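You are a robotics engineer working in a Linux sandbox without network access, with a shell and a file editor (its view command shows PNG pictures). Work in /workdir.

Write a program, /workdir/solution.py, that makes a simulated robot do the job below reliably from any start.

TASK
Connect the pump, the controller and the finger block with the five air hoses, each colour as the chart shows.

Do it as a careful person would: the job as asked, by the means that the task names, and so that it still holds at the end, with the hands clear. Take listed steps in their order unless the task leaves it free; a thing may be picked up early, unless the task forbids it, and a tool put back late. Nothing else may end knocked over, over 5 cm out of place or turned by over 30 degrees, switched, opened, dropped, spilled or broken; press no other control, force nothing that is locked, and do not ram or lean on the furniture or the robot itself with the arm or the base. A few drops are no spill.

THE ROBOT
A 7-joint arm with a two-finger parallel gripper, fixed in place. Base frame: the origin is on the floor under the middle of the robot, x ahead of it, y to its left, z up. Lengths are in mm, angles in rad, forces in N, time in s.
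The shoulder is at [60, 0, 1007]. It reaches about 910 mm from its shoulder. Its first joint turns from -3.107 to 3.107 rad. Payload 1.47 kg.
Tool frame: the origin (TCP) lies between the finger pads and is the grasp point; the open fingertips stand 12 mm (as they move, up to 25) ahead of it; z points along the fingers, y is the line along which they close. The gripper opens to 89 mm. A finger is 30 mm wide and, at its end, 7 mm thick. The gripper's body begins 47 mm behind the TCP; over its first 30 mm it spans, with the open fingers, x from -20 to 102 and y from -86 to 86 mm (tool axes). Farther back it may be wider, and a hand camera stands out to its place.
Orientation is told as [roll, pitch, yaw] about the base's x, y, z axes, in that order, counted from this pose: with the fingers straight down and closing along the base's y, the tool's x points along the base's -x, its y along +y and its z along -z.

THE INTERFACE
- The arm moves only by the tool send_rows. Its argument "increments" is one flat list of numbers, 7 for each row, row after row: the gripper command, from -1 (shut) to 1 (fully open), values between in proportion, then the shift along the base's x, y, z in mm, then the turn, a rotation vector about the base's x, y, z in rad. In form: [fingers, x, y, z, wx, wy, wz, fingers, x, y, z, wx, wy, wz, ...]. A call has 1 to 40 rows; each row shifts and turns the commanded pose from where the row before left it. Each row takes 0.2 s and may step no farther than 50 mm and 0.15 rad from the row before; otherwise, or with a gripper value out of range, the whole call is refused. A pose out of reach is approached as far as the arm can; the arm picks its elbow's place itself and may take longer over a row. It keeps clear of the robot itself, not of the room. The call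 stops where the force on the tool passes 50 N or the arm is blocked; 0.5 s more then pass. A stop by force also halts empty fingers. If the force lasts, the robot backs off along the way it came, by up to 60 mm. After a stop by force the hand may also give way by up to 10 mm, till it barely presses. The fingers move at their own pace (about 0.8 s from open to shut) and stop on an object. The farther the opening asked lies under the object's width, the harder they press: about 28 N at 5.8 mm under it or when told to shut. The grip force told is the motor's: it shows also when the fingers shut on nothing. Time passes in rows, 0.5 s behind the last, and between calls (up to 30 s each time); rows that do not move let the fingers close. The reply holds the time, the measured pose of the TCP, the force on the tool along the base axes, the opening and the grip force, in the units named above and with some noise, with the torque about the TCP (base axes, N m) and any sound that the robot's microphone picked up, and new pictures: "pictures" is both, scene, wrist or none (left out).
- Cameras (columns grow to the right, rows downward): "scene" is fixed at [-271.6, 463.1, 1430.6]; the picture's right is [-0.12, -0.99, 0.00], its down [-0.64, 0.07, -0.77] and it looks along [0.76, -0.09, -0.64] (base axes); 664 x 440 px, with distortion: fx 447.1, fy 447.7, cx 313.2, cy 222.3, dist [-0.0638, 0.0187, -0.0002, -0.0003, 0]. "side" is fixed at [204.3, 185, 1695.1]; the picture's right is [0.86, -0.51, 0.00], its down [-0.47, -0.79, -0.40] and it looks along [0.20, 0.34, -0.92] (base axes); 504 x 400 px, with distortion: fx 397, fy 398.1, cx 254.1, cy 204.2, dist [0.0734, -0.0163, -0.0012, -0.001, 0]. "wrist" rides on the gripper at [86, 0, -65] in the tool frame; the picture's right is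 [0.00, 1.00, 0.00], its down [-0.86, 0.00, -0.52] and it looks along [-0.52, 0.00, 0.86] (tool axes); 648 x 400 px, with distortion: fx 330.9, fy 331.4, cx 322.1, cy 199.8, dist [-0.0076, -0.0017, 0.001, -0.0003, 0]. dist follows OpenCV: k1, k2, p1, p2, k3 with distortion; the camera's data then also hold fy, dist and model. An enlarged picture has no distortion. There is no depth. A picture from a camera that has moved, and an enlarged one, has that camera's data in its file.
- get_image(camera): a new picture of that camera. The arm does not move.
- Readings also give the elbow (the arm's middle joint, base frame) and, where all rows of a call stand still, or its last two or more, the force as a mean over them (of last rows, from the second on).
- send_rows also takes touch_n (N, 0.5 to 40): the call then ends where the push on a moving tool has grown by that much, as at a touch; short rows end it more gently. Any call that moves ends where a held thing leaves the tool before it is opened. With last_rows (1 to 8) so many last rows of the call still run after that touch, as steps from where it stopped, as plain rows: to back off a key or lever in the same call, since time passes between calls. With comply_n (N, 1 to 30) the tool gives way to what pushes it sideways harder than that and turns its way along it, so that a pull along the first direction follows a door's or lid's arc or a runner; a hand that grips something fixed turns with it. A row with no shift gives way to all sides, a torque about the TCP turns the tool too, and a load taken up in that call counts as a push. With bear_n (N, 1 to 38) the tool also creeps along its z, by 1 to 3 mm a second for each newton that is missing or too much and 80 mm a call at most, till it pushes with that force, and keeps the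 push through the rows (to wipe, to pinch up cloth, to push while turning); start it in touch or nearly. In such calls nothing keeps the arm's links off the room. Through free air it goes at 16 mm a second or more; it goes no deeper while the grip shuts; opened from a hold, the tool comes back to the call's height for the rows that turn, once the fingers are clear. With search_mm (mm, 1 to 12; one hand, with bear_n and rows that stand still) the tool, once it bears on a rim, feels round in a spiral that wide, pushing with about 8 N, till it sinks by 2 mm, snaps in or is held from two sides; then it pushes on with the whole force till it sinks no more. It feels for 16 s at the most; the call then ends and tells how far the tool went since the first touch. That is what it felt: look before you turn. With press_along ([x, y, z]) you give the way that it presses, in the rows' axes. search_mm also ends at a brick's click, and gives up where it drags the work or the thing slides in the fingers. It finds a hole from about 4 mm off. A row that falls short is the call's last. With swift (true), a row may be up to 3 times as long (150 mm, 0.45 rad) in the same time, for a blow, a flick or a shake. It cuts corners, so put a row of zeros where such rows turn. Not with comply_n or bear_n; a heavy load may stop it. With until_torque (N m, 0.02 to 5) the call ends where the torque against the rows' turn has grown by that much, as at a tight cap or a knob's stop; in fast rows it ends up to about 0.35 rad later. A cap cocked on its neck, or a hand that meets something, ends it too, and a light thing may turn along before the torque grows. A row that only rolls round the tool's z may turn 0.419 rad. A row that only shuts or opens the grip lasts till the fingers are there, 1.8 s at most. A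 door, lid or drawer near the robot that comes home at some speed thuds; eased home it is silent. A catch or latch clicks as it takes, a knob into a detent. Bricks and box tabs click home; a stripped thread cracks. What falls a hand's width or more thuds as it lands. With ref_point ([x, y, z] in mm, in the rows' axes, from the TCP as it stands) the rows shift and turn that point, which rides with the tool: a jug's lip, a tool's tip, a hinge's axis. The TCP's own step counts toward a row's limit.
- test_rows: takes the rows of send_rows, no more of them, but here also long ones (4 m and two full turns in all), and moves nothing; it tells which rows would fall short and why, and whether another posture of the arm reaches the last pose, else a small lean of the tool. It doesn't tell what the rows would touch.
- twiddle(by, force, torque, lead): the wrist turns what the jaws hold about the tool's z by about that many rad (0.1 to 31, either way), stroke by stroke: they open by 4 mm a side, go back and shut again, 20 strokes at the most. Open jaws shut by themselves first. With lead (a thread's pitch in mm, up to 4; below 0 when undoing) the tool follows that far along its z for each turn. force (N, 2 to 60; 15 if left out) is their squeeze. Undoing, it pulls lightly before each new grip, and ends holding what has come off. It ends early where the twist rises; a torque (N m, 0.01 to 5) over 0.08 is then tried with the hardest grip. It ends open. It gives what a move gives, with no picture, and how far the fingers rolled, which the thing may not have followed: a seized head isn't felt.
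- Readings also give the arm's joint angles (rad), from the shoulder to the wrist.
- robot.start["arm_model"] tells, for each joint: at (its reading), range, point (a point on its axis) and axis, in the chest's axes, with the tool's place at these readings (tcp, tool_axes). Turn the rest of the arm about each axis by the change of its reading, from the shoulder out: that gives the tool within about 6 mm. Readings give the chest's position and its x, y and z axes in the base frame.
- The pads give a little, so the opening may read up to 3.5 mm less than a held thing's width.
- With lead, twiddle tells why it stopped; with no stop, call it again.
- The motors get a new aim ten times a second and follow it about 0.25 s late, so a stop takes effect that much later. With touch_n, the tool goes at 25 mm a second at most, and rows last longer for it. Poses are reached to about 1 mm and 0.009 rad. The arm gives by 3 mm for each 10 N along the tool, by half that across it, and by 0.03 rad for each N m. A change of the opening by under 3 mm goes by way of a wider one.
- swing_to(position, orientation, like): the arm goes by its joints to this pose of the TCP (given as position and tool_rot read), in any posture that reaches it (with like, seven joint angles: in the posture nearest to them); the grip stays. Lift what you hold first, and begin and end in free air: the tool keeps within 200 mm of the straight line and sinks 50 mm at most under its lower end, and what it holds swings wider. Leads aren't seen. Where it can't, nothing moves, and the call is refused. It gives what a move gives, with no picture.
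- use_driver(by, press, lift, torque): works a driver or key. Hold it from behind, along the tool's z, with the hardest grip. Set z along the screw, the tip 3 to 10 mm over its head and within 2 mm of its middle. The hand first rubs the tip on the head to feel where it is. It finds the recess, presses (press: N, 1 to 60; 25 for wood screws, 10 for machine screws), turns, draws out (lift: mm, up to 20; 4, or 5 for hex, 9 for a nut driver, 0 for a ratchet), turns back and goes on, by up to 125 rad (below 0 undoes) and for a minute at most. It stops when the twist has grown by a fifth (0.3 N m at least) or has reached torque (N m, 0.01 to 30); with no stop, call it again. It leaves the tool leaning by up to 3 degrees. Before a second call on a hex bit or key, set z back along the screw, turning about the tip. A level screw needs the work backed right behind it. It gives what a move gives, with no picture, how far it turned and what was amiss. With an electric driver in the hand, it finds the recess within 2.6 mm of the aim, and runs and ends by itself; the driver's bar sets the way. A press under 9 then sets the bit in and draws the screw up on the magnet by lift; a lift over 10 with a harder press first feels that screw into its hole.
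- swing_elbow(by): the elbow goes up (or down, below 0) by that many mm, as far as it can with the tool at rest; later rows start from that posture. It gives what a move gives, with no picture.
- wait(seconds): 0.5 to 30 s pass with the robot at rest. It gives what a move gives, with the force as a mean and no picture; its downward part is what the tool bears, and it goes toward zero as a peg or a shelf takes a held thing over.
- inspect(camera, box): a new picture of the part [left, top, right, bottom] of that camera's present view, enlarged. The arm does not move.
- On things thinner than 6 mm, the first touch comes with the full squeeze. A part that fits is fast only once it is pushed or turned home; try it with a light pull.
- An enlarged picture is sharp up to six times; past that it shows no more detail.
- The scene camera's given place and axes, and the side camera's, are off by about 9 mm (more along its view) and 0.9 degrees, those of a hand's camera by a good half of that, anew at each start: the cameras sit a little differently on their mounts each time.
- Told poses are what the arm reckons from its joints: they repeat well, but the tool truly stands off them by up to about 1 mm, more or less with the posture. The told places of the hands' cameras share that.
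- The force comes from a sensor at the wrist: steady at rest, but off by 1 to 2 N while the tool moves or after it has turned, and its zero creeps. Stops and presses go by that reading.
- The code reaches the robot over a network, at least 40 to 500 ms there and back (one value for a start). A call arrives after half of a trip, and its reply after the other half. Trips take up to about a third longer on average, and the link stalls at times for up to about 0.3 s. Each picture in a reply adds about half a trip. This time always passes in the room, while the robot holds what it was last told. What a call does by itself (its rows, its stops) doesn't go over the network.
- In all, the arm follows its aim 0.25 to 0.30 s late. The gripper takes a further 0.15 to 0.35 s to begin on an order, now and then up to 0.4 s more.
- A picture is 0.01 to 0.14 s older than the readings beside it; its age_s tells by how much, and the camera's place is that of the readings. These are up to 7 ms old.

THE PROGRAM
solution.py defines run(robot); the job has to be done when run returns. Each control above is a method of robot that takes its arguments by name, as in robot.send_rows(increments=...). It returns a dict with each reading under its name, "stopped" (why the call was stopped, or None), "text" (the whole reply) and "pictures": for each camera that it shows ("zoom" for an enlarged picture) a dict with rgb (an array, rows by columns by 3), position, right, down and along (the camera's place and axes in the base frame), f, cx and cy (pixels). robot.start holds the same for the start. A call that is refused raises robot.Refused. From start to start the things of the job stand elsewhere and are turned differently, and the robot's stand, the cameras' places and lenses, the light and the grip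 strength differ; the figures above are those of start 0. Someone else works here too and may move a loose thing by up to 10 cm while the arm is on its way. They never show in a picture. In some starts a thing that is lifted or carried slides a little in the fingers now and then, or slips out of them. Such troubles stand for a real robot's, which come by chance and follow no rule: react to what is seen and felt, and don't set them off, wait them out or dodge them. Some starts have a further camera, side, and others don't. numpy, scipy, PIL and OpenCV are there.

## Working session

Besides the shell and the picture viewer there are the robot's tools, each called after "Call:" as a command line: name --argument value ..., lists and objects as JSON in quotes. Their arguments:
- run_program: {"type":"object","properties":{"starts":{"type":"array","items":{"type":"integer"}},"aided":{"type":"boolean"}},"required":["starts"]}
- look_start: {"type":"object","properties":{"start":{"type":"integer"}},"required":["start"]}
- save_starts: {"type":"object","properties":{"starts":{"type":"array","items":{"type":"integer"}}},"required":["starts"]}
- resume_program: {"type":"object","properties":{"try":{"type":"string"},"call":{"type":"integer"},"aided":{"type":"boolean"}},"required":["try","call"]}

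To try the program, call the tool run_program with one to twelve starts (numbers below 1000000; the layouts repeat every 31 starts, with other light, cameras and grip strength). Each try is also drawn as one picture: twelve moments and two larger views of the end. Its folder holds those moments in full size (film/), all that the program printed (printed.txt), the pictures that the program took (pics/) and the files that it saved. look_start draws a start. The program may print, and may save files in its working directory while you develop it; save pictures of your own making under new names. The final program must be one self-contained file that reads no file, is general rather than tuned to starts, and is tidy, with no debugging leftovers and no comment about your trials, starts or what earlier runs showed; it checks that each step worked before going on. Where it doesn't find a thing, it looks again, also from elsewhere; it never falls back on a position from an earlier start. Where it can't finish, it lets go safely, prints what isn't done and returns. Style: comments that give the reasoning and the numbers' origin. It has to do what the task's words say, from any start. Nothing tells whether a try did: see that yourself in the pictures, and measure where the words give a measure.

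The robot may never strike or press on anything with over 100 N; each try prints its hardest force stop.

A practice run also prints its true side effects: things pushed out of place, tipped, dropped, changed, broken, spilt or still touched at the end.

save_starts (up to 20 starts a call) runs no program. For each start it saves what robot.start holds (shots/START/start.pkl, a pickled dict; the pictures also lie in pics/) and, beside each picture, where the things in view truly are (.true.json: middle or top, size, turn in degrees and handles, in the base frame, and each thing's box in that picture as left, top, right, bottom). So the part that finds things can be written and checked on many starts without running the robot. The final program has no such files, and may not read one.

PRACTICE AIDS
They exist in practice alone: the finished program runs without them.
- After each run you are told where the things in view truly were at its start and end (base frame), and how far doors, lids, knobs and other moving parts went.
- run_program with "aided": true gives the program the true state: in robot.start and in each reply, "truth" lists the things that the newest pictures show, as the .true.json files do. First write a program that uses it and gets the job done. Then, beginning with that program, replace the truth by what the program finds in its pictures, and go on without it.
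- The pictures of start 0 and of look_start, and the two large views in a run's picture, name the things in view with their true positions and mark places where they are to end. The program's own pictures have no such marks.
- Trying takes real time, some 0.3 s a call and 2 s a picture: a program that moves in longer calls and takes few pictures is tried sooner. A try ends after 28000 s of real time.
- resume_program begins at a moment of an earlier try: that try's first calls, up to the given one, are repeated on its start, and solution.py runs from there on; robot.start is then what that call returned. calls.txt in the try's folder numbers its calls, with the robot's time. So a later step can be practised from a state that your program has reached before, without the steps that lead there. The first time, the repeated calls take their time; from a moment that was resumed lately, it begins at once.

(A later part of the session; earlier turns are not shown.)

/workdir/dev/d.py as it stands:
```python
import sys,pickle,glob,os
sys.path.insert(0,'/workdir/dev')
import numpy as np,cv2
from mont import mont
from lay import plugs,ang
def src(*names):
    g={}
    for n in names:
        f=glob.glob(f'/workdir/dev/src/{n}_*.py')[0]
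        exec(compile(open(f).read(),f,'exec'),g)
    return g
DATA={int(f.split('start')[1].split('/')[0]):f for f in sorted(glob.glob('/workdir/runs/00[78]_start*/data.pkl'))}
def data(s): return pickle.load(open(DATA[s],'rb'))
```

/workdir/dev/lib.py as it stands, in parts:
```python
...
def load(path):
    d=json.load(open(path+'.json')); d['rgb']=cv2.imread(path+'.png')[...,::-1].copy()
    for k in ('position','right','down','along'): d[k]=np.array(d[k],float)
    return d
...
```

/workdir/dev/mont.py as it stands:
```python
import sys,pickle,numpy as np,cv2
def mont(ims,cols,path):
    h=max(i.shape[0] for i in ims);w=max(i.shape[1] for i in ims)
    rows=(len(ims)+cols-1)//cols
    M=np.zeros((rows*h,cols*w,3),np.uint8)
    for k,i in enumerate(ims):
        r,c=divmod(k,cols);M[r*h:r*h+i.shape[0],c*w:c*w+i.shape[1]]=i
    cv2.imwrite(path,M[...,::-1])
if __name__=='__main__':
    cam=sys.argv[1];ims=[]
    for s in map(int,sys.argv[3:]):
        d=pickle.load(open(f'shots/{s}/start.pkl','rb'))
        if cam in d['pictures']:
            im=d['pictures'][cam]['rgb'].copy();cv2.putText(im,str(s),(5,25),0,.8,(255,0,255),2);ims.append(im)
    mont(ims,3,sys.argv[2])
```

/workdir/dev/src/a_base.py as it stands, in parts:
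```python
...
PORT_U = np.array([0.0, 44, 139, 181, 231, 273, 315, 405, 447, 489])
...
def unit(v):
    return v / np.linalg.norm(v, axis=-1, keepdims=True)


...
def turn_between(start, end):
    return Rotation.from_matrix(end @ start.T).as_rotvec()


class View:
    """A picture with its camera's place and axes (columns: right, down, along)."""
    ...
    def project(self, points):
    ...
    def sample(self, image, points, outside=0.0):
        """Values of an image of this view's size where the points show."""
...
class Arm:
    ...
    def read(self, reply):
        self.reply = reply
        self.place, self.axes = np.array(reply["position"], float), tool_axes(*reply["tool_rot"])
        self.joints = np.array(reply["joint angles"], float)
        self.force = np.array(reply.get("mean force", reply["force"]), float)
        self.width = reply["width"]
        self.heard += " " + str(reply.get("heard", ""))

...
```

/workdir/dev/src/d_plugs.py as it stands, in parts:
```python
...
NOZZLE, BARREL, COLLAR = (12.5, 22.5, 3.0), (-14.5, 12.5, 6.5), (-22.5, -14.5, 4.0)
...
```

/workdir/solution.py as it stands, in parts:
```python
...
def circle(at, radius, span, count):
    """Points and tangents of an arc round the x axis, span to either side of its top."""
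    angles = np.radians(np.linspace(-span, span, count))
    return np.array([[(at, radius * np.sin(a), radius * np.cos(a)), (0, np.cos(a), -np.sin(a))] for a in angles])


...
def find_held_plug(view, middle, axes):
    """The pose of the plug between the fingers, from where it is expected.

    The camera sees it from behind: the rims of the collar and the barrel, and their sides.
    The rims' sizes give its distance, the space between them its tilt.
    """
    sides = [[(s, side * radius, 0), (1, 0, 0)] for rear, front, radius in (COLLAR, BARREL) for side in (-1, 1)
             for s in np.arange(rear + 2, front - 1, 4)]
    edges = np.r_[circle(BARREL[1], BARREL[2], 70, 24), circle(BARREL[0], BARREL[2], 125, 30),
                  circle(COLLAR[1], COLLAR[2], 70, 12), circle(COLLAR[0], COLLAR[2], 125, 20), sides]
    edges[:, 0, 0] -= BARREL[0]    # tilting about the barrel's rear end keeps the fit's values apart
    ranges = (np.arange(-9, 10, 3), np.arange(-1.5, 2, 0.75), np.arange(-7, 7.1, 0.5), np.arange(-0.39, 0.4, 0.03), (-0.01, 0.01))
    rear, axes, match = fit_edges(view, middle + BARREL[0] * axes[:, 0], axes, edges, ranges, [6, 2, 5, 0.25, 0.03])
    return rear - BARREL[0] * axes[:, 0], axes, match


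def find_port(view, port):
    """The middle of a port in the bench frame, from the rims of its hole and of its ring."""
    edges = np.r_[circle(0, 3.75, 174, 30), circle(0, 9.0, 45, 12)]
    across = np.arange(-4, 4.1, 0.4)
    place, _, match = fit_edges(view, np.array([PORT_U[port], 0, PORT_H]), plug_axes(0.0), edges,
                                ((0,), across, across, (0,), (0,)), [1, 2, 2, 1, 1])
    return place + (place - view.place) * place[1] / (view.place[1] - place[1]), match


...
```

```bash
cd /workdir/runs/009_start0; cut -c1-190 log.txt | head -120; wc -l log.txt; tail -1 log.txt
```

```text
[4 10 22] swing [ 0.14  0.54  0.8   1.73 -0.1   0.95 -2.86]
[8 18 39] swing [ 0.78 -0.23  0.    2.33 -0.48  0.16 -2.61]
[13 29 64] in ports {}
[13 29 65] r139,-82:0.10 r95,-76:0.10 g270,-79:0.11 g225,-81:0.10 b435,-40:0.10 b389,-38:0.10 w301,-62:0.25 w347,-62:0.10 y34,-138:0.10 y-17,-127:0.10
[13 29 65] == green 225 -> C (0.24)
[14 37 73] swing [-0.03  0.63  1.2   1.76 -0.75  1.02 -2.59]
[15 39 77] hover [-1.   0.4  0. ] 0.0 score 0.41 0.56
[17 46 86] down: touched True short -0.2 bite 5.5
[19 49 91] width 12.7
[21 54 117] held [ 6.12  0.38 -4.15] [ 0.    -0.051  0.002] 0.60 port [-0.73  0.   -0.07] 0.69
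[24 59 128] aligned [-0.37 -3.68 -0.88] lean -0.16
[25 63 138] touch [-0.58  6.31 -0.36] [ 0.6 -2.2  0.2]
[26 65 142] push: depth 6.3 [-0.4 -2.   0.4] []
[27 67 146] push: depth 6.4 [ 0.6 -2.   0.2] []
[28 68 148] push: depth 6.6 [ 0.5 -2.7  1. ] []
[30 72 152] pull 0.4 N, back 1.4
[33 74 159] held [ 0.34 -0.05  0.37] [ 0.    -0.099 -0.004] 0.59 port [-0.62  0.   -0.22] 0.68
[34 77 162] aligned [ 0.24 -2.71  1.33] lean -0.15
[35 80 169] touch [0.16 6.79 1.25] [ 0.7 -2.9  0. ]
[36 82 171] push: depth 6.8 [-0.3 -2.6 -0.1] []
[37 84 173] push: depth 6.8 [-0.2 -2.6 -0.8] []
[38 85 176] push: depth 6.9 [-0.  -2.4  0.5] []
[40 88 179] pull -0.5 N, back 1.5
[43 92 186] held [-0.02 -0.06 -0.02] [ 0.    -0.007  0.003] 0.58 port [-0.75  0.   -0.31] 0.59
[46 97 193] aligned [-0.57 -2.63 -0.98] lean -0.15
[47 100 198] touch [-0.52  6.8  -0.96] [-0.3 -1.9  0.1]
[48 102 200] push: depth 6.8 [-0.1 -2.   0.5] []
[49 104 204] push: depth 6.8 [-0.3 -1.5  0.5] []
[50 105 206] push: depth 6.8 [-0.3 -1.3 -0.2] []
[52 108 211] pull 0.1 N, back 1.1
[55 111 220] held [ 0.65 -0.05 -0.35] [-0.    -0.01  -0.001] 0.59 port [-0.66 -0.   -0.3 ] 0.50
[57 115 225] aligned [ 1.17 -2.2   0.19] lean -0.15
[58 119 232] touch [1.49 7.51 0.01] [ 0.2 -1.3 -0.6]
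[59 120 235] push: depth 7.6 [-0.1 -1.8  0.4] []
[60 122 238] push: depth 7.6 [-0.3 -1.6  0.6] []
[61 124 243] push: depth 7.5 [-0.5 -1.9 -0.4] []
[63 127 247] pull 0.1 N, back 1.4
[66 130 255] held [ 0.01  0.28 -0.14] [ 0.    -0.014  0.001] 0.59 port [-0.71  0.   -0.27] 0.59
[69 136 264] aligned [-0.84 -2.33  0.12] lean -0.15
[70 139 271] touch [-1.14  7.52 -0.26] [ 0.2 -2.2  0.8]
[71 141 275] push: depth 7.5 [ 0.1 -1.7  0.2] []
[72 142 279] push: depth 7.5 [ 0.2 -2.6  1. ] []
[73 144 282] push: depth 7.5 [ 0.3 -2.6  0.9] []
[75 147 286] pull 0.0 N, back 1.5
[78 150 294] held [ 2.02  0.05 -1.43] [ 0.    -0.048  0.004] 0.54 port [-1.22  0.   -0.71] 0.45
[81 156 302] aligned [-0.55 -3.14  2.58] lean -0.15
[82 159 309] touch [-0.21  6.69  2.38] [ 0.2 -0.2 -0.1]
[83 161 315] push: depth 9.6 [-0.3 -1.2 -0.5] []
[84 163 319] push: depth 9.6 [-0.2 -2.1  0.5] []
[85 165 324] push: depth 9.7 [ 0.  -1.9  0.3] []
[87 168 331] pull 0.5 N, back 1.6
[90 171 339] held [-2.04 -0.28  1.23] [-0.     0.045 -0.006] 0.56 port [-0.36  0.   -0.44] 0.68
[93 176 349] aligned [ 0.   -2.26 -1.95] lean -0.15
[94 180 357] touch [-0.43  7.5  -2.55] [-0.3 -0.7 -0.1]
[95 182 361] push: depth 13.7 [ -1.7 -10.    2.4] []
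[96 183 364] push: depth 15.6 [ 0.3 -4.9 -1.1] []
[97 185 368] push: depth 15.5 [-0.3 -1.3 -1.4] []
[99 188 376] pull 3.7 N, back 0.5
[107 202 404] in ports {}
[107 202 405] r138,-82:0.10 r95,-75:0.10 g459,-29:-- g283,-64:-- b435,-40:-- b389,-37:0.10 w301,-61:-- w346,-60:0.10 y34,-137:0.10 y-16,-127:0.10
[107 202 405] == red 138 -> P (1.57)
[108 210 412] swing [ 1.11  0.38  0.    1.67 -0.14  0.91 -2.49]
[109 212 415] hover [ 0.1 -0.5  0. ] 0.0 score 0.60 0.60
[111 219 422] down: touched True short -1.0 bite 5.5
[113 222 426] width 12.7
[115 226 435] held [ 5.82  0.69 -4.66] [ 0.    -0.023 -0.002] 0.63 port [-0.45  0.   -0.8 ] 0.65
[118 231 442] aligned [ 0.36 -3.92  0.11] lean -0.19
[119 234 450] touch [ 0.06  6.4  -0.09] [ 0.2 -0.3 -0.5]
[120 237 455] push: depth 6.8 [ 0.5 -2.1  0.4] []
[121 238 458] push: depth 6.6 [ 0.5 -3.   0.2] []
[122 240 461] push: depth 6.8 [-0.  -2.3 -0.2] []
[124 243 465] pull -0.1 N, back 1.5
[127 246 472] held [ 1.16 -0.01 -0.6 ] [-0.    -0.153  0.002] 0.64 port [-0.45  0.   -0.79] 0.60
[129 250 477] aligned [ 0.12 -2.49  1.6 ] lean -0.15
[130 253 483] touch [-0.32  7.27  1.  ] [-0.1 -0.3  0. ]
[131 255 487] push: depth 7.5 [ 0.7 -1.8  0.2] []
[132 257 490] push: depth 7.6 [ 0.2 -2.   0.5] []
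[133 259 494] push: depth 7.9 [ 0.5 -1.4  0.1] []
[135 262 498] pull -0.1 N, back 1.5
[138 265 506] held [ 1.18 -0.49 -0.6 ] [ 0.     0.009 -0.009] 0.60 port [-0.14  0.   -0.92] 0.66
[141 270 515] aligned [-0.15 -3.28 -0.6 ] lean -0.15
[142 274 520] touch [-0.16  6.76 -1.1 ] [-0.4  0.  -0.1]
[143 276 525] push: depth 14.3 [ 0.5 -5.7  0.2] []
[144 277 527] push: depth 15.7 [ 1.  -8.9  1. ] []
[145 278 529] push: depth 16.2 [  1.8 -11.    1.9] []
[147 281 532] pull 3.9 N, back -0.0
[150 284 540] held [ 1.38  0.33 -1.61] [0.    0.009 0.011] 0.63 port [-0.57  0.   -0.92] 0.46
[152 288 546] aligned [ 1.5  -3.6   0.05] lean -0.15
[153 292 553] touch [ 1.11  6.72 -0.25] [ 0.1 -0.2  0.2]
[154 294 560] push: depth 10.6 [-0.1 -1.4  0.1] []
[155 296 564] push: depth 10.7 [ 0.5 -1.9  0.1] []
[156 298 568] push: depth 10.7 [-0.3 -1.1  0.2] []
[158 301 573] pull 0.4 N, back 1.2
[161 304 581] held [-0.4   0.1   0.59] [-0.    -0.003 -0.001] 0.63 port [-0.58  0.   -0.82] 0.58
[164 309 590] aligned [-0.17 -2.91 -0.84] lean -0.15
[165 312 596] touch [-1.03  7.56  0.06] [-0.  -0.1 -0.4]
[166 315 602] push: depth 10.1 [-0.4 -1.8 -0.4] []
[167 317 606] push: depth 10.3 [ 0.2 -2.9 -0.1] []
[168 319 611] push: depth 10.2 [ 0.2 -2.8  0.1] []
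[170 322 616] pull -0.5 N, back 1.1
[173 325 624] held [ 0.07 -0.12 -0.43] [-0.    -0.007 -0.001] 0.63 port [-0.65  0.   -1.03] 0.56
[175 329 629] aligned [ 0.12 -2.78  2.47] lean -0.15
[176 332 636] touch [-0.03  7.4   2.87] [-0.3  0.   0.2]
[177 334 641] push: depth 10.4 [-0.7 -0.3 -0.4] []
[178 336 645] push: depth 10.4 [ 0.  -1.2  0.1] []
[179 338 649] push: depth 10.3 [ 0.1 -1.5  0.5] []
[181 341 655] pull 0.5 N, back 1.1
[184 344 663] held [-1.53  0.14  1.41] [ 0.     0.006 -0.   ] 0.65 port [-0.55  0.   -0.9 ] 0.67
[186 348 669] aligned [-0.11 -2.23 -2.04] lean -0.15
[187 352 675] touch [-0.4   7.67 -2.24] [-0.3  0.3  0. ]
[188 354 679] push: depth 14.2 [ 1.3 -6.8  1. ] []
[189 355 682] push: depth 15.6 [  2.  -10.6   2.5] []
[190 356 684] push: depth 17.4 [ 0.8 -7.9  1.1] []
[192 359 688] pull 3.7 N, back -0.1
[200 374 714] in ports {}
[200 374 715] r146,-45:0.10 r82,-42:0.10 g459,-29:-- g284,-65:-- b435,-39:-- b389,-38:0.10 w302,-61:-- w346,-61:0.10 y34,-138:0.10 y-17,-127:0.10
[200 374 715] == red 146 -> P (1.58)
[201 382 722] hover [-0.7  0.2  0. ] 0.02 score 0.54 0.58
[203 390 727] down: touched True short -0.9 bite 5.5
[205 393 730] width 12.7
454 log.txt
[770 1504 2661] end
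```

View /workdir/runs/009_start0/scenes.png

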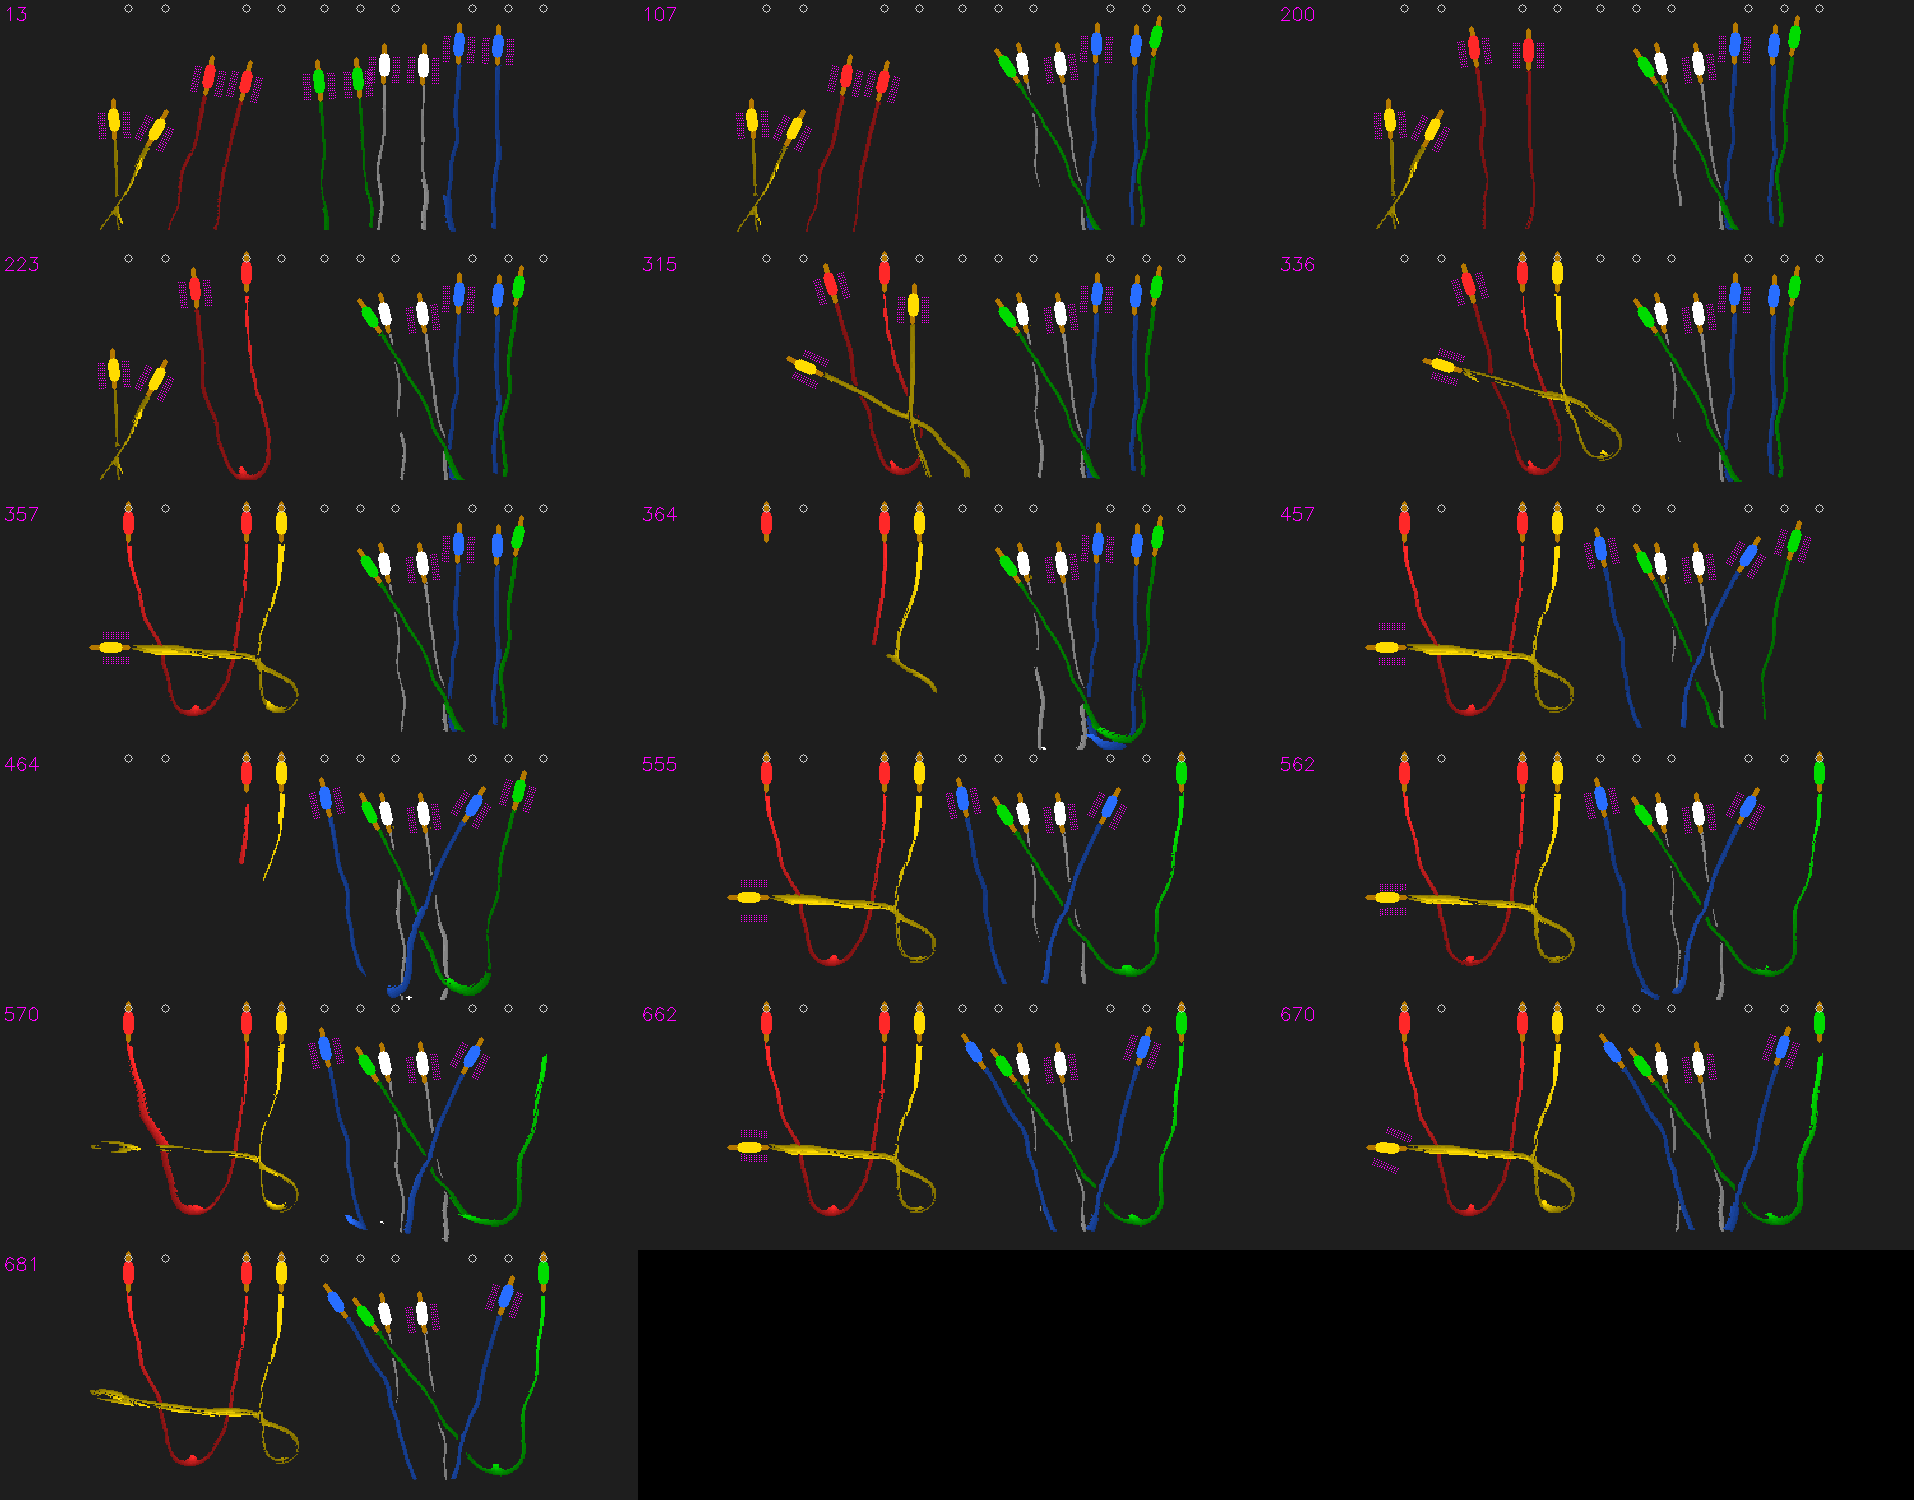

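```bash
cd /workdir/runs/009_start0; grep -n -A7 "width 12" log.txt | grep -E "held|touch|push|pull" | cut -c1-150 | head -60; grep -c snap log.txt; grep -E "STOP|HEARD" log.txt | cut -c1-220; cd /workdir/dev; cat > t11.py <<'EOF'
from d import *
G=src('a','b','c','d','e','f'); globals().update(G)
np.set_printoptions(precision=2,suppress=True,linewidth=170)
def V(d):
    v=View.__new__(View); v.__dict__.update(d); return v
def over(v,mid,ax,im,col):
    E=np.r_[circle(BARREL[1], BARREL[2], 90, 24), circle(BARREL[0], BARREL[2], 125, 30),circle(COLLAR[1], COLLAR[2], 90, 12), circle(COLLAR[0], COLLAR[2], 125, 20),circle(NOZZLE[1],3,40,5)]
    for p in v.project(mid+E[:,0]@ax.T): cv2.circle(im,(int(p[0]*2+.5),int(p[1]*2+.5)),2,col,-1)
if __name__=='__main__':
  ims=[]
  for f in sys.argv[1:]:
    k=pickle.load(open(f,'rb')); v=V(k['view'])
    m,a,s=find_held_plug(v,k['held'],k['axes'])
    im=cv2.resize(v.rgb,None,fx=2,fy=2,interpolation=cv2.INTER_CUBIC); over(v,k['held'],k['axes'],im,(255,0,255)); over(v,m,a,im,(0,255,255))
    ims.append(im[:,400:900]); print(f,a.T@(m-k['held']),s,k['tool'][0],v.place)
  mont(ims,4,'v/a.png')
EOF
ls ../runs/009_start0/zoom* | head -20 | tr '\n' ' '; python3 t11.py ../runs/009_start0/zoom021.pkl ../runs/009_start0/zoom115.pkl ../runs/009_start0/zoom207.pkl
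```

```text
10-[21 54 117] held [ 6.12  0.38 -4.15] [ 0.    -0.051  0.002] 0.60 port [-0.73  0.   -0.07] 0.69
12-[25 63 138] touch [-0.58  6.31 -0.36] [ 0.6 -2.2  0.2]
13-[26 65 142] push: depth 6.3 [-0.4 -2.   0.4] []
14-[27 67 146] push: depth 6.4 [ 0.6 -2.   0.2] []
15-[28 68 148] push: depth 6.6 [ 0.5 -2.7  1. ] []
16-[30 72 152] pull 0.4 N, back 1.4
66-[115 226 435] held [ 5.82  0.69 -4.66] [ 0.    -0.023 -0.002] 0.63 port [-0.45  0.   -0.8 ] 0.65
68-[119 234 450] touch [ 0.06  6.4  -0.09] [ 0.2 -0.3 -0.5]
69-[120 237 455] push: depth 6.8 [ 0.5 -2.1  0.4] []
70-[121 238 458] push: depth 6.6 [ 0.5 -3.   0.2] []
71-[122 240 461] push: depth 6.8 [-0.  -2.3 -0.2] []
72-[124 243 465] pull -0.1 N, back 1.5
121-[207 396 738] held [ 6.84  0.7  -5.26] [ 0.    -0.031 -0.009] 0.62 port [-0.24  0.   -0.78] 0.64
123-[211 404 751] touch [-0.9   6.25 -0.61] [ 0.2 -0.7  0.1]
124-[212 406 757] push: depth 7.6 [ 0.7 -1.9  0.5] []
125-[213 409 761] push: depth 13.5 [ 1.9 -8.9  1.8] []
126-[214 410 763] push: depth 17.0 [ 1.9 -8.   1.9] ['snap']
127-[216 413 767] pull 5.3 N, back -0.1
134-[230 450 813] held [ 7.8   0.58 -5.74] [-0.    -0.058 -0.001] 0.65 port [-0.36  0.   -0.94] 0.65
136-[232 456 824] touch [-0.51  6.53 -0.15] [-0.4 -0.3 -0.4]
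137-[233 458 828] push: depth 7.8 [-0.3 -1.3 -0.4] []
138-[234 460 833] push: depth 8.1 [-0.1 -2.2  0.7] []
139-[235 462 839] push: depth 8.0 [-0.3 -1.4 -0.5] []
140-[237 465 844] pull 0.0 N, back 1.4
189-[322 621 1151] held [ 5.19  0.33 -4.27] [ 0.    -0.008 -0.011] 0.62 port [-0.2   0.   -0.96] 0.65
191-[325 628 1164] touch [-0.11  5.81 -0.04] [ 0.3 -3.1  0.7]
192-[326 631 1168] push: depth 12.3 [  1.7 -11.7   1.9] []
193-[327 632 1171] push: depth 16.9 [  1.5 -10.6   0.6] ['snap']
194-[329 635 1175] pull 3.5 N, back -0.0
201-[343 671 1226] held [ 3.29  0.98 -3.44] [ 0.    -0.02  -0.009] 0.59 port [-0.41  0.   -0.84] 0.63
203-[345 677 1236] touch [-0.09  5.98 -1.22] [-0.3 -2.5 -0.8]
204-[346 679 1242] push: depth 13.0 [-1.9  2.2 -3.5] []
205-[347 681 1244] push: depth 13.0 [ 1.  -8.1  0.1] []
206-[348 682 1246] push: depth 14.8 [  2.2 -11.2   0.6] ['snap']
207-[350 685 1250] pull 7.9 N, back -0.1
277-[472 933 1610] held [ 3.9   0.55 -2.54] [ 0.    -0.066 -0.013] 0.56 port [-0.8   0.    0.17] 0.69
279-[476 942 1628] touch [ 0.7   5.28 -0.46] [ 0.2 -2.5  0.6]
280-[477 943 1631] push: depth 5.4 [-0.5 -2.2  0.3] []
281-[478 945 1635] push: depth 5.4 [ 0.2 -1.7  0.8] []
282-[479 947 1639] push: depth 5.5 [-0.8 -3.  -0. ] []
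283-[481 950 1645] pull -0.3 N, back 1.4
340-[578 1142 1949] held [ 6.66  0.6  -5.13] [-0.    -0.044 -0.015] 0.60 port [-0.64  0.   -0.09] 0.68
342-[582 1150 1975] touch [-0.16  6.44  1.14] [-0.3  0.3  0.2]
343-[583 1152 1983] push: depth 7.8 [-0.4 -0.5 -0.4] []
344-[584 1155 1990] push: depth 7.8 [-0.5 -1.3  0.2] []
345-[585 1156 1994] push: depth 7.9 [ 0.  -1.2  0.4] []
346-[587 1160 2000] pull 0.1 N, back 1.7
405-[688 1362 2355] held [ 5.92  0.69 -4.08] [ 0.    -0.032 -0.001] 0.61 port [-0.67  0.    0.05] 0.70
407-[692 1371 2369] touch [ 0.3   6.23 -0.33] [-0.2  0.1 -0.4]
408-[693 1373 2373] push: depth 6.9 [-0.3 -0.5 -0.1] []
409-[694 1375 2377] push: depth 7.0 [ 0.1 -2.5  0.2] []
410-[695 1377 2381] push: depth 7.2 [ 0.1 -2.5  0.8] []
411-[697 1380 2386] pull 0.4 N, back 1.6
4
../runs/009_start0/zoom021.pkl ../runs/009_start0/zoom033.pkl ../runs/009_start0/zoom043.pkl ../runs/009_start0/zoom055.pkl ../runs/009_start0/zoom066.pkl ../runs/009_start0/zoom078.pkl ../runs/009_start0/zoom090.pkl ../runs/009_start0/zoom115.pkl ../runs/009_start0/zoom127.pkl ../runs/009_start0/zoom138.pkl ../runs/009_start0/zoom150.pkl ../runs/009_start0/zoom161.pkl ../runs/009_start0/zoom173.pkl ../runs/009_start0/zoom184.pkl ../runs/009_start0/zoom207.pkl ../runs/009_start0/zoom230.pkl ../runs/009_start0/zoom240.pkl ../runs/009_start0/zoom252.pkl ../runs/009_start0/zoom264.pkl ../runs/009_start0/zoom276.pkl ../runs/009_start0/zoom021.pkl [ 6.12  0.38 -4.15] 0.5962580470969946 [488.39 -56.49  65.67] [ 490.88 -155.17  104.36]
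../runs/009_start0/zoom115.pkl [ 5.82  0.69 -4.66] 0.6252367834623971 [139.29 -56.8   65.67] [ 141.27 -155.3   104.67]
../runs/009_start0/zoom207.pkl [ 6.84  0.7  -5.26] 0.6152535129656251 [140.21 -56.87  65.07] [ 141.86 -155.85  103.97]
```

View /workdir/dev/v/a.png

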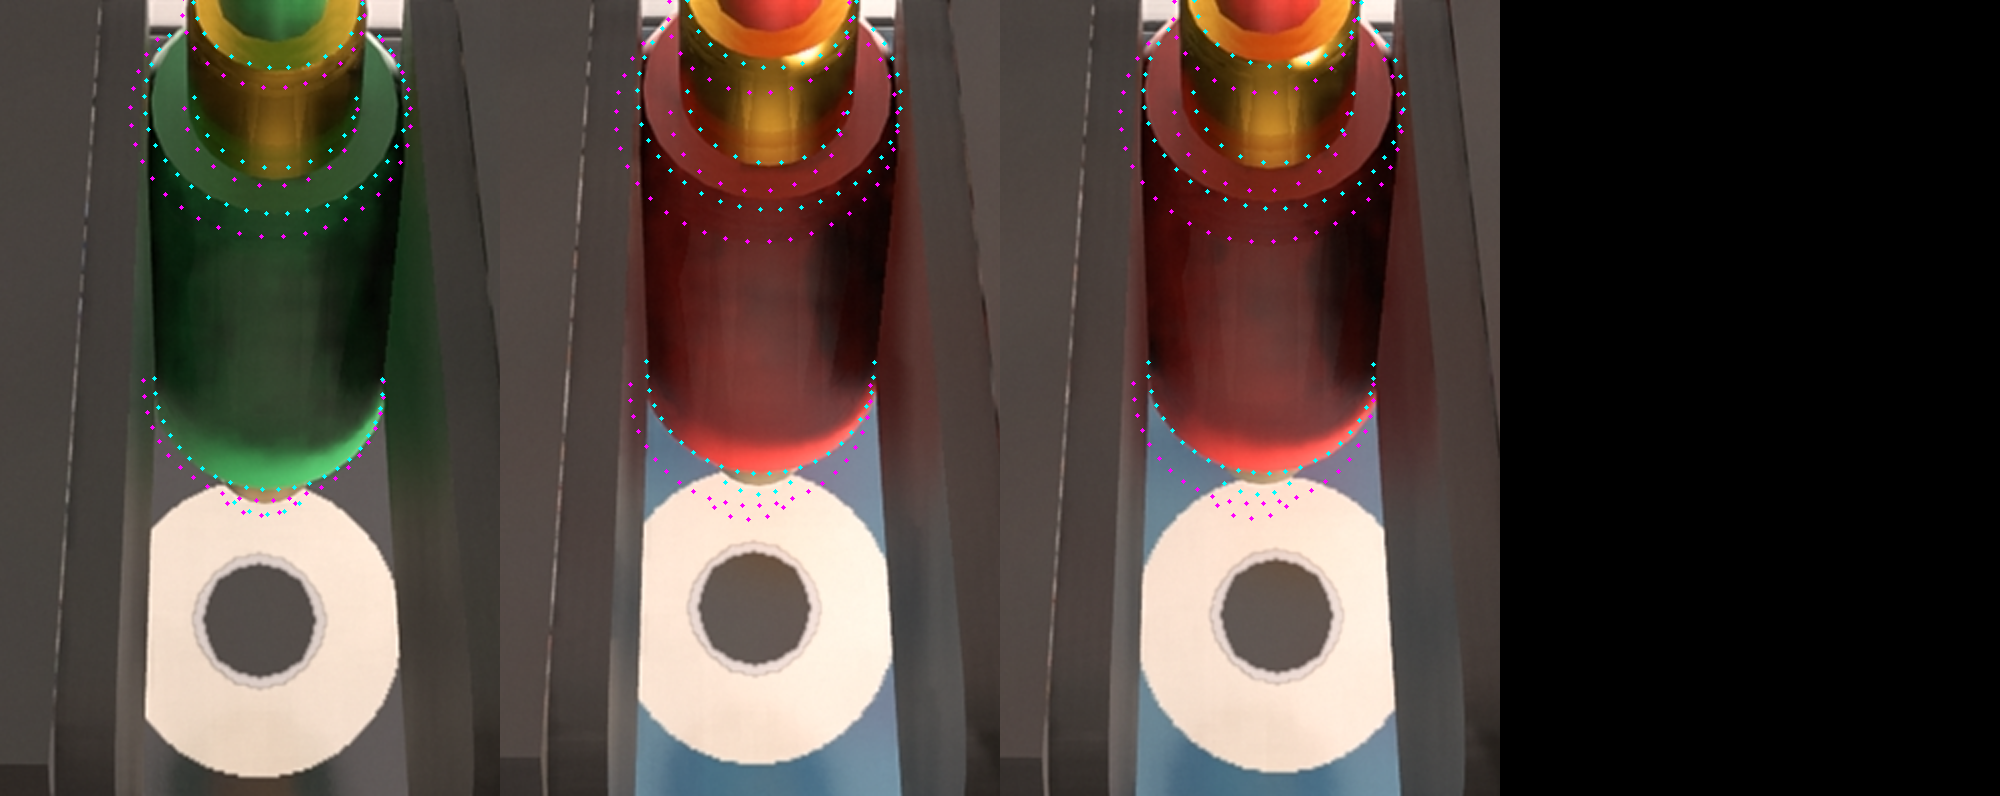

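```bash
cd /workdir/dev; cat > t12.py <<'EOF'
from t11 import *
import re
fs=['021','115','207','230','322','343','472','578','688']
ims=[]
for n in fs:
    k=pickle.load(open(f'../runs/009_start0/zoom{n}.pkl','rb')); v=V(k['view'])
    im=cv2.GaussianBlur(np.sqrt(v.rgb.astype(np.float32)),(0,0),1.2); sl=np.dstack(np.gradient(im,axis=(1,0)))
    m,ax=k['held'],k['axes']; txt=n
    for name,s0,rs,span in (('front',12.5,(5.5,6.8),65),('rear',-14.5,(5.5,6.8),110),('cbase',-14.5,(3.6,4.6),65),('crear',-22.5,(3.4,4.6),75),('noz',22.5,(2,3.2),25)):
        best=(-1,)
        for r in np.arange(*rs,.05):
            E=circle(0,r,span,30); P=m+E[:,0]@ax.T; T=unit(v.project(P+.1*E[:,1]@ax.T)-v.project(P))
            S,Y=np.meshgrid(np.arange(s0-8,s0+2,.1),np.arange(0,1.3,.1))
            g=v.sample(sl,P+(S.ravel()[:,None]*ax[:,0]+Y.ravel()[:,None]*ax[:,1])[:,None])
            sc=np.tanh(1.2*np.linalg.norm(g[...,:3]*T[:,1:]-g[...,3:]*T[:,:1],axis=-1)).mean(1)
            i=sc.argmax()
            if sc[i]>best[0]: best=(sc[i],r,S.ravel()[i],Y.ravel()[i])
        txt+=' | %s %.2f r%.2f s%.1f y%.1f'%(name,*best)
    print(txt)
    ims.append(v.rgb[:,200:450])
mont(ims,9,'v/a.png')
EOF
python3 t12.py; ls ../runs/009_start0/pics | head -40 | tr '\n' ' '
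```

```text
021 | front 0.78 r6.40 s11.3 y0.2 | rear 0.83 r5.65 s-15.1 y0.2 | cbase 0.80 r3.90 s-15.0 y0.1 | crear 0.80 r3.70 s-23.4 y0.1 | noz 0.95 r3.20 s20.3 y0.1
115 | front 0.88 r6.30 s9.1 y0.5 | rear 0.86 r5.60 s-16.7 y0.4 | cbase 0.83 r3.95 s-16.7 y0.4 | crear 0.90 r3.65 s-24.7 y0.4 | noz 0.93 r3.20 s17.5 y0.4
207 | front 0.89 r6.45 s8.8 y0.5 | rear 0.85 r5.70 s-16.6 y0.3 | cbase 0.81 r3.95 s-16.4 y0.3 | crear 0.89 r3.60 s-24.4 y0.2 | noz 0.93 r2.00 s20.3 y0.4
230 | front 0.87 r6.30 s10.3 y0.3 | rear 0.87 r5.65 s-16.0 y0.3 | cbase 0.76 r3.90 s-15.8 y0.3 | crear 0.97 r3.65 s-24.0 y0.3 | noz 0.92 r3.20 s19.0 y0.1
322 | front 0.91 r6.25 s8.9 y0.0 | rear 0.86 r5.65 s-16.6 y0.1 | cbase 0.74 r3.95 s-16.6 y0.1 | crear 0.93 r3.65 s-24.5 y0.1 | noz 0.89 r2.00 s19.8 y0.0
343 | front 0.87 r6.30 s9.1 y0.7 | rear 0.84 r5.65 s-17.0 y0.7 | cbase 0.79 r4.00 s-17.0 y0.7 | crear 0.90 r3.60 s-24.9 y0.7 | noz 0.93 r3.20 s17.6 y0.6
472 | front 0.74 r6.50 s12.8 y0.2 | rear 0.82 r5.60 s-16.2 y0.4 | cbase 0.82 r4.00 s-16.3 y0.4 | crear 0.77 r4.20 s-23.8 y0.4 | noz 0.99 r3.20 s23.2 y0.0
578 | front 0.88 r6.35 s9.7 y0.2 | rear 0.84 r5.65 s-16.6 y0.2 | cbase 0.86 r3.95 s-16.6 y0.2 | crear 0.82 r3.65 s-24.7 y0.2 | noz 0.96 r3.05 s18.8 y0.1
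688 | front 0.90 r6.45 s10.3 y0.5 | rear 0.82 r5.65 s-15.9 y0.4 | cbase 0.85 r3.95 s-15.9 y0.4 | crear 0.85 r3.70 s-24.2 y0.3 | noz 0.95 r2.00 s20.4 y0.7
000_scene.json 000_scene.png 000_side.json 000_side.png 000_wrist.json 000_wrist.png 001_wrist.json 001_wrist.png 002_wrist.json 002_wrist.png 003_wrist.json 003_wrist.png 006_wrist.json 006_wrist.png 007_wrist.json 007_wrist.png 009_wrist.json 009_wrist.png 011_wrist.json 011_wrist.png 013_wrist.json 013_wrist.png 014_wrist.json 014_wrist.png 016_wrist.json 016_wrist.png 017_wrist.json 017_wrist.png 020_wrist.json 020_wrist.png 029_zoom.json 029_zoom.png 044_zoom.json 044_zoom.png 057_zoom.json 057_zoom.png 072_zoom.json 072_zoom.png 086_zoom.json 086_zoom.png 
```

View /workdir/dev/v/a.png

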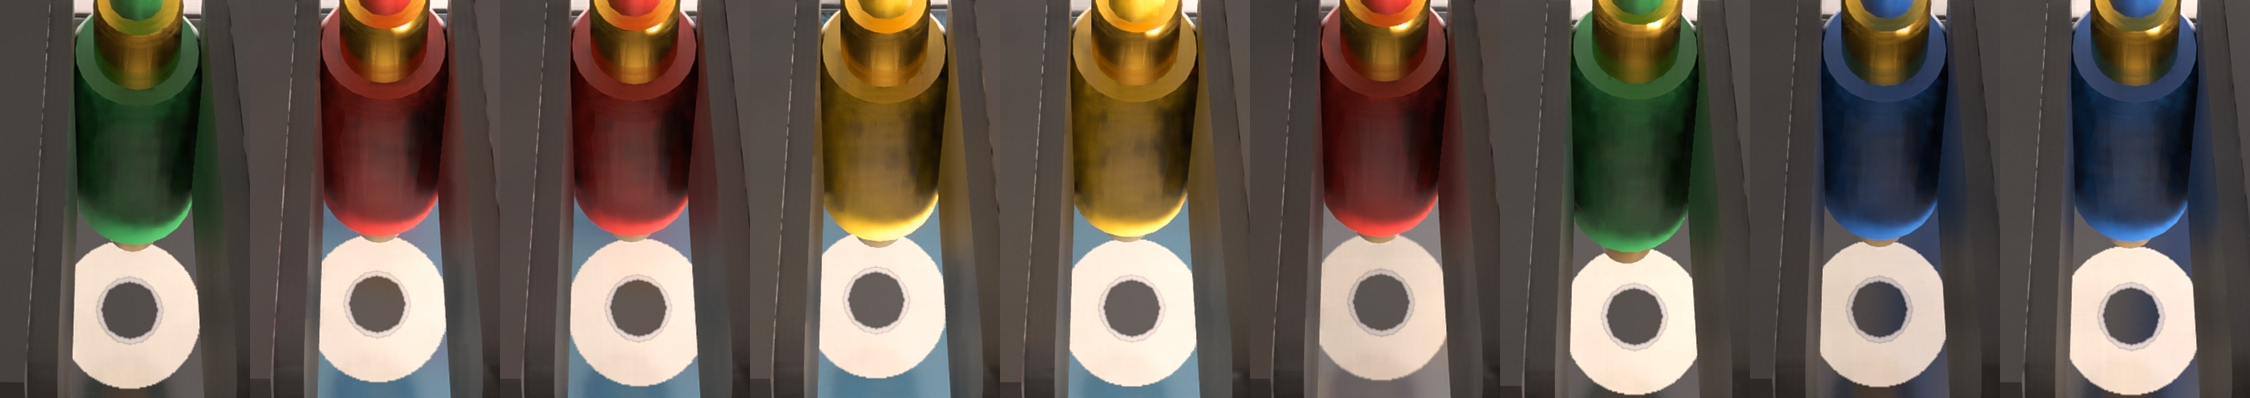

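```bash
cd /workdir/dev; python3 - <<'EOF'
s=open('src/f_hand.py').read()
s=s.replace('''    sides = [[(s, side * radius, 0), (1, 0, 0)] for rear, front, radius in (COLLAR, BARREL) for side in (-1, 1)
             for s in np.arange(rear + 2, front - 1, 4)]
    edges = np.r_[circle(BARREL[1], BARREL[2], 70, 24), circle(BARREL[0], BARREL[2], 125, 30),
                  circle(COLLAR[1], COLLAR[2], 70, 12), circle(COLLAR[0], COLLAR[2], 125, 20), sides]
''','''    sides = [[(s, side * COLLAR[2], 0), (1, 0, 0)] for side in (-1, 1) for s in np.linspace(COLLAR[0] + 1, COLLAR[1], 5)]
    # The barrel's ends are chamfered by 0.8 mm, the collar's by 0.3 mm.
    edges = np.r_[circle(BARREL[1] - 0.8, BARREL[2], 70, 24), circle(BARREL[0], BARREL[2] - 0.8, 125, 36),
                  circle(COLLAR[1], COLLAR[2], 70, 12), circle(COLLAR[0], COLLAR[2] - 0.3, 120, 24), sides]
''').replace("rims of the collar and the barrel, and their sides.","rims of the collar and the barrel.")
s=s.replace("circle(0, 3.75, 174, 30)","circle(0, 3.5, 174, 30)")
open('src/f_hand.py','w').write(s)
EOF
cat > t13.py <<'EOF'
from t11 import *
import time
run=sys.argv[1]
for f in sorted(glob.glob(f'../runs/{run}/zoom*.pkl')):
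    n=f[-7:-4]
    if sys.argv[2:] and n not in sys.argv[2:]: continue
    k=pickle.load(open(f,'rb')); v=V(k['view']);t=time.time()
    m,a,s=find_held_plug(v,k['held'],k['axes'])
    p,ps=find_port(v,k['port'])
    print(n,k['axes'].T@(m-k['held']),k['axes'].T@turn_between(k['axes'],a),'%.2f'%s,p-[PORT_U[k['port']],0,45],'%.2f'%ps,'%.1f'%(time.time()-t))
EOF
python3 t13.py 009_start0 021 115 207 230 322 343 472 578 688; cd ../runs/009_start0; grep -n -B1 -A4 "== " log.txt | tail -62 | cut -c1-170; sed -n '357,364p' replies.txt | cut -c1-260
```

```text
021 [ 0.14  0.19 -0.41] [ 0.   -0.01  0.  ] 0.76 [-0.98  0.   -0.29] 0.93 0.7
115 [-0.17  0.5  -1.28] [0. 0. 0.] 0.80 [-0.47  0.   -1.07] 0.90 0.7
207 [-0.59  0.45 -1.  ] [0.   0.01 0.01] 0.80 [-0.45  0.   -0.95] 0.90 0.7
230 [ 0.38  0.42 -1.77] [0.   0.04 0.  ] 0.70 [-0.58  0.   -1.07] 0.89 0.7
322 [-0.82  0.04 -1.04] [ 0.    0.01 -0.01] 0.80 [-0.43  0.   -1.1 ] 0.88 0.7
343 [-0.31  0.77 -1.29] [0. 0. 0.] 0.75 [-0.63  0.   -1.  ] 0.86 0.8
472 [-0.41  0.36 -0.52] [ 0.   -0.02 -0.  ] 0.65 [-1.05  0.    0.  ] 0.93 0.8
578 [-0.37  0.27 -1.7 ] [0.   0.04 0.  ] 0.68 [-0.85  0.   -0.31] 0.93 0.8
688 [-0.45  0.46 -0.52] [ 0.   -0.01  0.  ] 0.78 [-0.86  0.   -0.17] 0.94 0.8
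186-[316 608 1130] hover [-0.3 -0.2  0. ] -0.02 score 0.80 0.86
187-[318 615 1139] down: touched True short -0.9 bite 5.5
188-[320 618 1143] width 12.7
189-[322 621 1151] held [ 5.19  0.33 -4.27] [ 0.    -0.008 -0.011] 0.62 port [-0.2   0.   -0.96] 0.65
--
196-[336 648 1194] r76,-26:0.10 g459,-29:-- g284,-65:-- b435,-40:-- b389,-38:0.10 w302,-61:-- w346,-60:0.10 y45,-122:0.10
197:[336 648 1194] == red 76 -> AIR (1.57)
198-[337 656 1201] hover [-0.8 -1.   0. ] -0.02 score 0.51 0.61
199-[339 664 1208] down: touched True short -0.9 bite 5.5
200-[341 667 1212] width 12.7
201-[343 671 1226] held [ 3.29  0.98 -3.44] [ 0.    -0.02  -0.009] 0.59 port [-0.41  0.   -0.84] 0.63
--
209-[357 698 1268] g459,-29:-- g283,-64:-- b435,-39:-- b389,-37:0.10 w301,-61:-- w346,-60:0.10 y-21,-161:0.10
210:[357 698 1268] == yellow -21 -> VAC (1.54)
211-[364 718 1290] in ports {'AIR': 13.0, 'P': 12.0, 'V': 11.5}
212-[364 718 1290] g460,-29:-- g285,-64:-- b436,-39:-- b390,-37:0.10 w303,-60:-- w347,-60:0.10
213:[364 718 1290] == blue 390 -> 1 (1.54)
214-[365 725 1294] swing [-0.09  0.67  1.    1.56 -0.65  1.03 -2.84]
215-[366 726 1296] hover [-1.3 -0.2  0. ] 0.0 score 0.52 0.60
216-[368 734 1301] down: touched True short -0.5 bite 5.5
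217-[370 737 1304] width 13.3
--
268-[457 891 1568] g459,-34:0.10 g282,-60:-- b406,-51:0.10 b231,-43:0.10 w301,-61:-- w346,-60:0.10 y-21,-160:0.38
269:[457 891 1568] == yellow -21 -> VAC (1.10)
270-[464 911 1589] in ports {'P': 11.5, 'V': 11.5}
271-[464 911 1589] g460,-34:0.10 g284,-59:-- b232,-42:0.10 b407,-51:0.10 w347,-60:0.10 w303,-60:--
272:[464 911 1589] == green 460 -> C (0.81)
273-[465 918 1592] swing [-0.28  1.02  1.4   1.44 -1.12  1.32 -2.54]
274-[466 920 1595] hover [-0.9  0.5  0. ] 0.0 score 0.53 0.66
275-[468 927 1598] down: touched True short -0.5 bite 5.5
276-[470 930 1601] width 12.7
--
327-[555 1079 1865] g280,-62:-- b405,-52:0.10 b231,-43:0.10 w302,-61:-- w346,-60:0.10 y-21,-160:0.47
328:[555 1079 1865] == yellow -21 -> VAC (1.19)
329-[562 1098 1888] in ports {'AIR': 13.0, 'P': 11.0, 'V': 12.5, 'C': 10.0}
330-[562 1098 1889] g281,-62:-- b405,-52:0.10 b231,-43:0.10 w302,-61:-- w346,-61:0.10 y-21,-161:0.71
331:[562 1098 1889] == yellow -21 -> VAC (1.43)
332-[567 1114 1904] swing [ 0.88  0.55  0.2   1.35 -0.05  1.44 -2.86]
333-[570 1120 1916] in ports {'AIR': 12.5, 'P': 10.5, 'V': 11.5}
334-[570 1120 1916] g281,-62:-- b405,-52:0.10 b231,-43:0.10 w302,-60:-- w346,-60:0.10
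335:[570 1120 1916] == blue 405 -> B (0.81)
336-[571 1126 1921] swing [-0.1   0.63  1.    1.6  -0.72  1.06 -2.35]
337-[572 1128 1923] hover [-0.2  0.1  0. ] 0.0 score 0.48 0.62
338-[574 1135 1929] down: touched True short -0.6 bite 5.5
339-[576 1138 1933] width 12.7
--
390-[662 1288 2265] g279,-64:-- b244,-47:-- b445,-41:0.10 w302,-61:-- w346,-60:0.10 y-21,-160:0.75
391:[662 1288 2265] == yellow -21 -> VAC (2.17)
392-[667 1305 2280] swing [ 0.88  0.55  0.2   1.35 -0.05  1.44 -2.86]
393-[670 1311 2293] in ports {'AIR': 12.0, 'P': 10.5, 'V': 10.5, 'C': 10.0}
394-[670 1311 2293] g280,-63:-- b445,-41:0.10 b245,-47:-- w303,-61:-- w346,-60:0.10 y-20,-161:0.91
395:[670 1311 2293] == yellow -20 -> VAC (2.32)
396-[671 1320 2300] hover [-1.5 -1.7  0. ] 0.0 score 0.23 0.84
397-[673 1327 2305] down: touched True short -1.2 bite 2.7
398-[675 1330 2309] width 10.8
399-[681 1343 2329] in ports {'AIR': 12.0, 'P': 11.0, 'V': 12.0, 'C': 10.0}
400-[681 1343 2329] g279,-63:-- b244,-47:-- b445,-40:0.10 w302,-61:-- w346,-60:0.10
401:[681 1343 2329] == blue 445 -> B (1.51)
402-[682 1349 2334] hover [0.3 0.2 0. ] 0.0 score 0.55 0.63
403-[684 1356 2340] down: touched True short -0.3 bite 5.5
404-[686 1359 2343] width 12.7
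405-[688 1362 2355] held [ 5.92  0.69 -4.08] [ 0.    -0.032 -0.001] 0.61 port [-0.67  0.    0.05] 0.70
357 send_rows 5 {'pictures': 'wrist'} [698.0, [562.2, 282.1, 941.4], [-0.002, 0.197, 0.388], [0.0, 0.7, 0.1], 88.4, [0.223, 0.59, 0.403, 1.316, -0.183, 1.473, -2.908], None, None]
358 send_rows 18 {'pictures': 'wrist'} [705.7, [317.7, 495.2, 900.6], [0.091, -0.098, 1.716], [-0.1, -0.6, 0.5], 22.4, [0.115, 1.691, 2.009, 1.698, -1.553, 1.916, -3.058], None, None]
359 send_rows 3 {'pictures': 'none'} [707.3, [317.4, 495.0, 900.3], [0.089, -0.096, 1.717], [-0.4, -0.6, 0.4], 22.4, [0.115, 1.689, 2.007, 1.698, -1.552, 1.916, -3.058], None, None]
360 send_rows 1 {'pictures': 'none'} [708.3, [317.4, 495.0, 900.3], [0.091, -0.096, 1.717], [0.1, -0.4, 0.5], 22.4, [0.115, 1.689, 2.007, 1.698, -1.552, 1.916, -3.058], None, None]
361 send_rows 13 {'pictures': 'wrist'} [711.8, [355.6, 499.6, 1000.3], [-0.157, 0.232, 0.131], [0.2, 0.9, 0.1], 88.4, [0.51, 1.288, 1.918, 0.85, -1.36, 2.224, -1.768], None, None]
362 send_rows 5 {'pictures': 'wrist'} [713.9, [465.6, 389.6, 1000.0], [-0.152, 0.234, 0.131], [0.3, 0.8, 0.2], 88.4, [0.195, 1.33, 1.991, 0.986, -1.414, 2.286, -1.962], None, None]
363 send_rows 5 {'pictures': 'wrist'} [716.0, [575.0, 280.0, 1000.0], [-0.152, 0.234, 0.131], [0.0, 0.7, 0.3], 88.4, [0.077, 1.251, 1.864, 0.768, -1.482, 2.274, -2.358], None, None]
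364 send_rows 5 {'pictures': 'wrist'} [717.6, [616.3, 236.7, 1000.7], [-0.15, 0.236, 0.131], [0.0, 0.9, -0.1], 88.4, [0.262, 1.199, 1.794, 0.333, -1.686, 2.271, -2.688], None, None]
```

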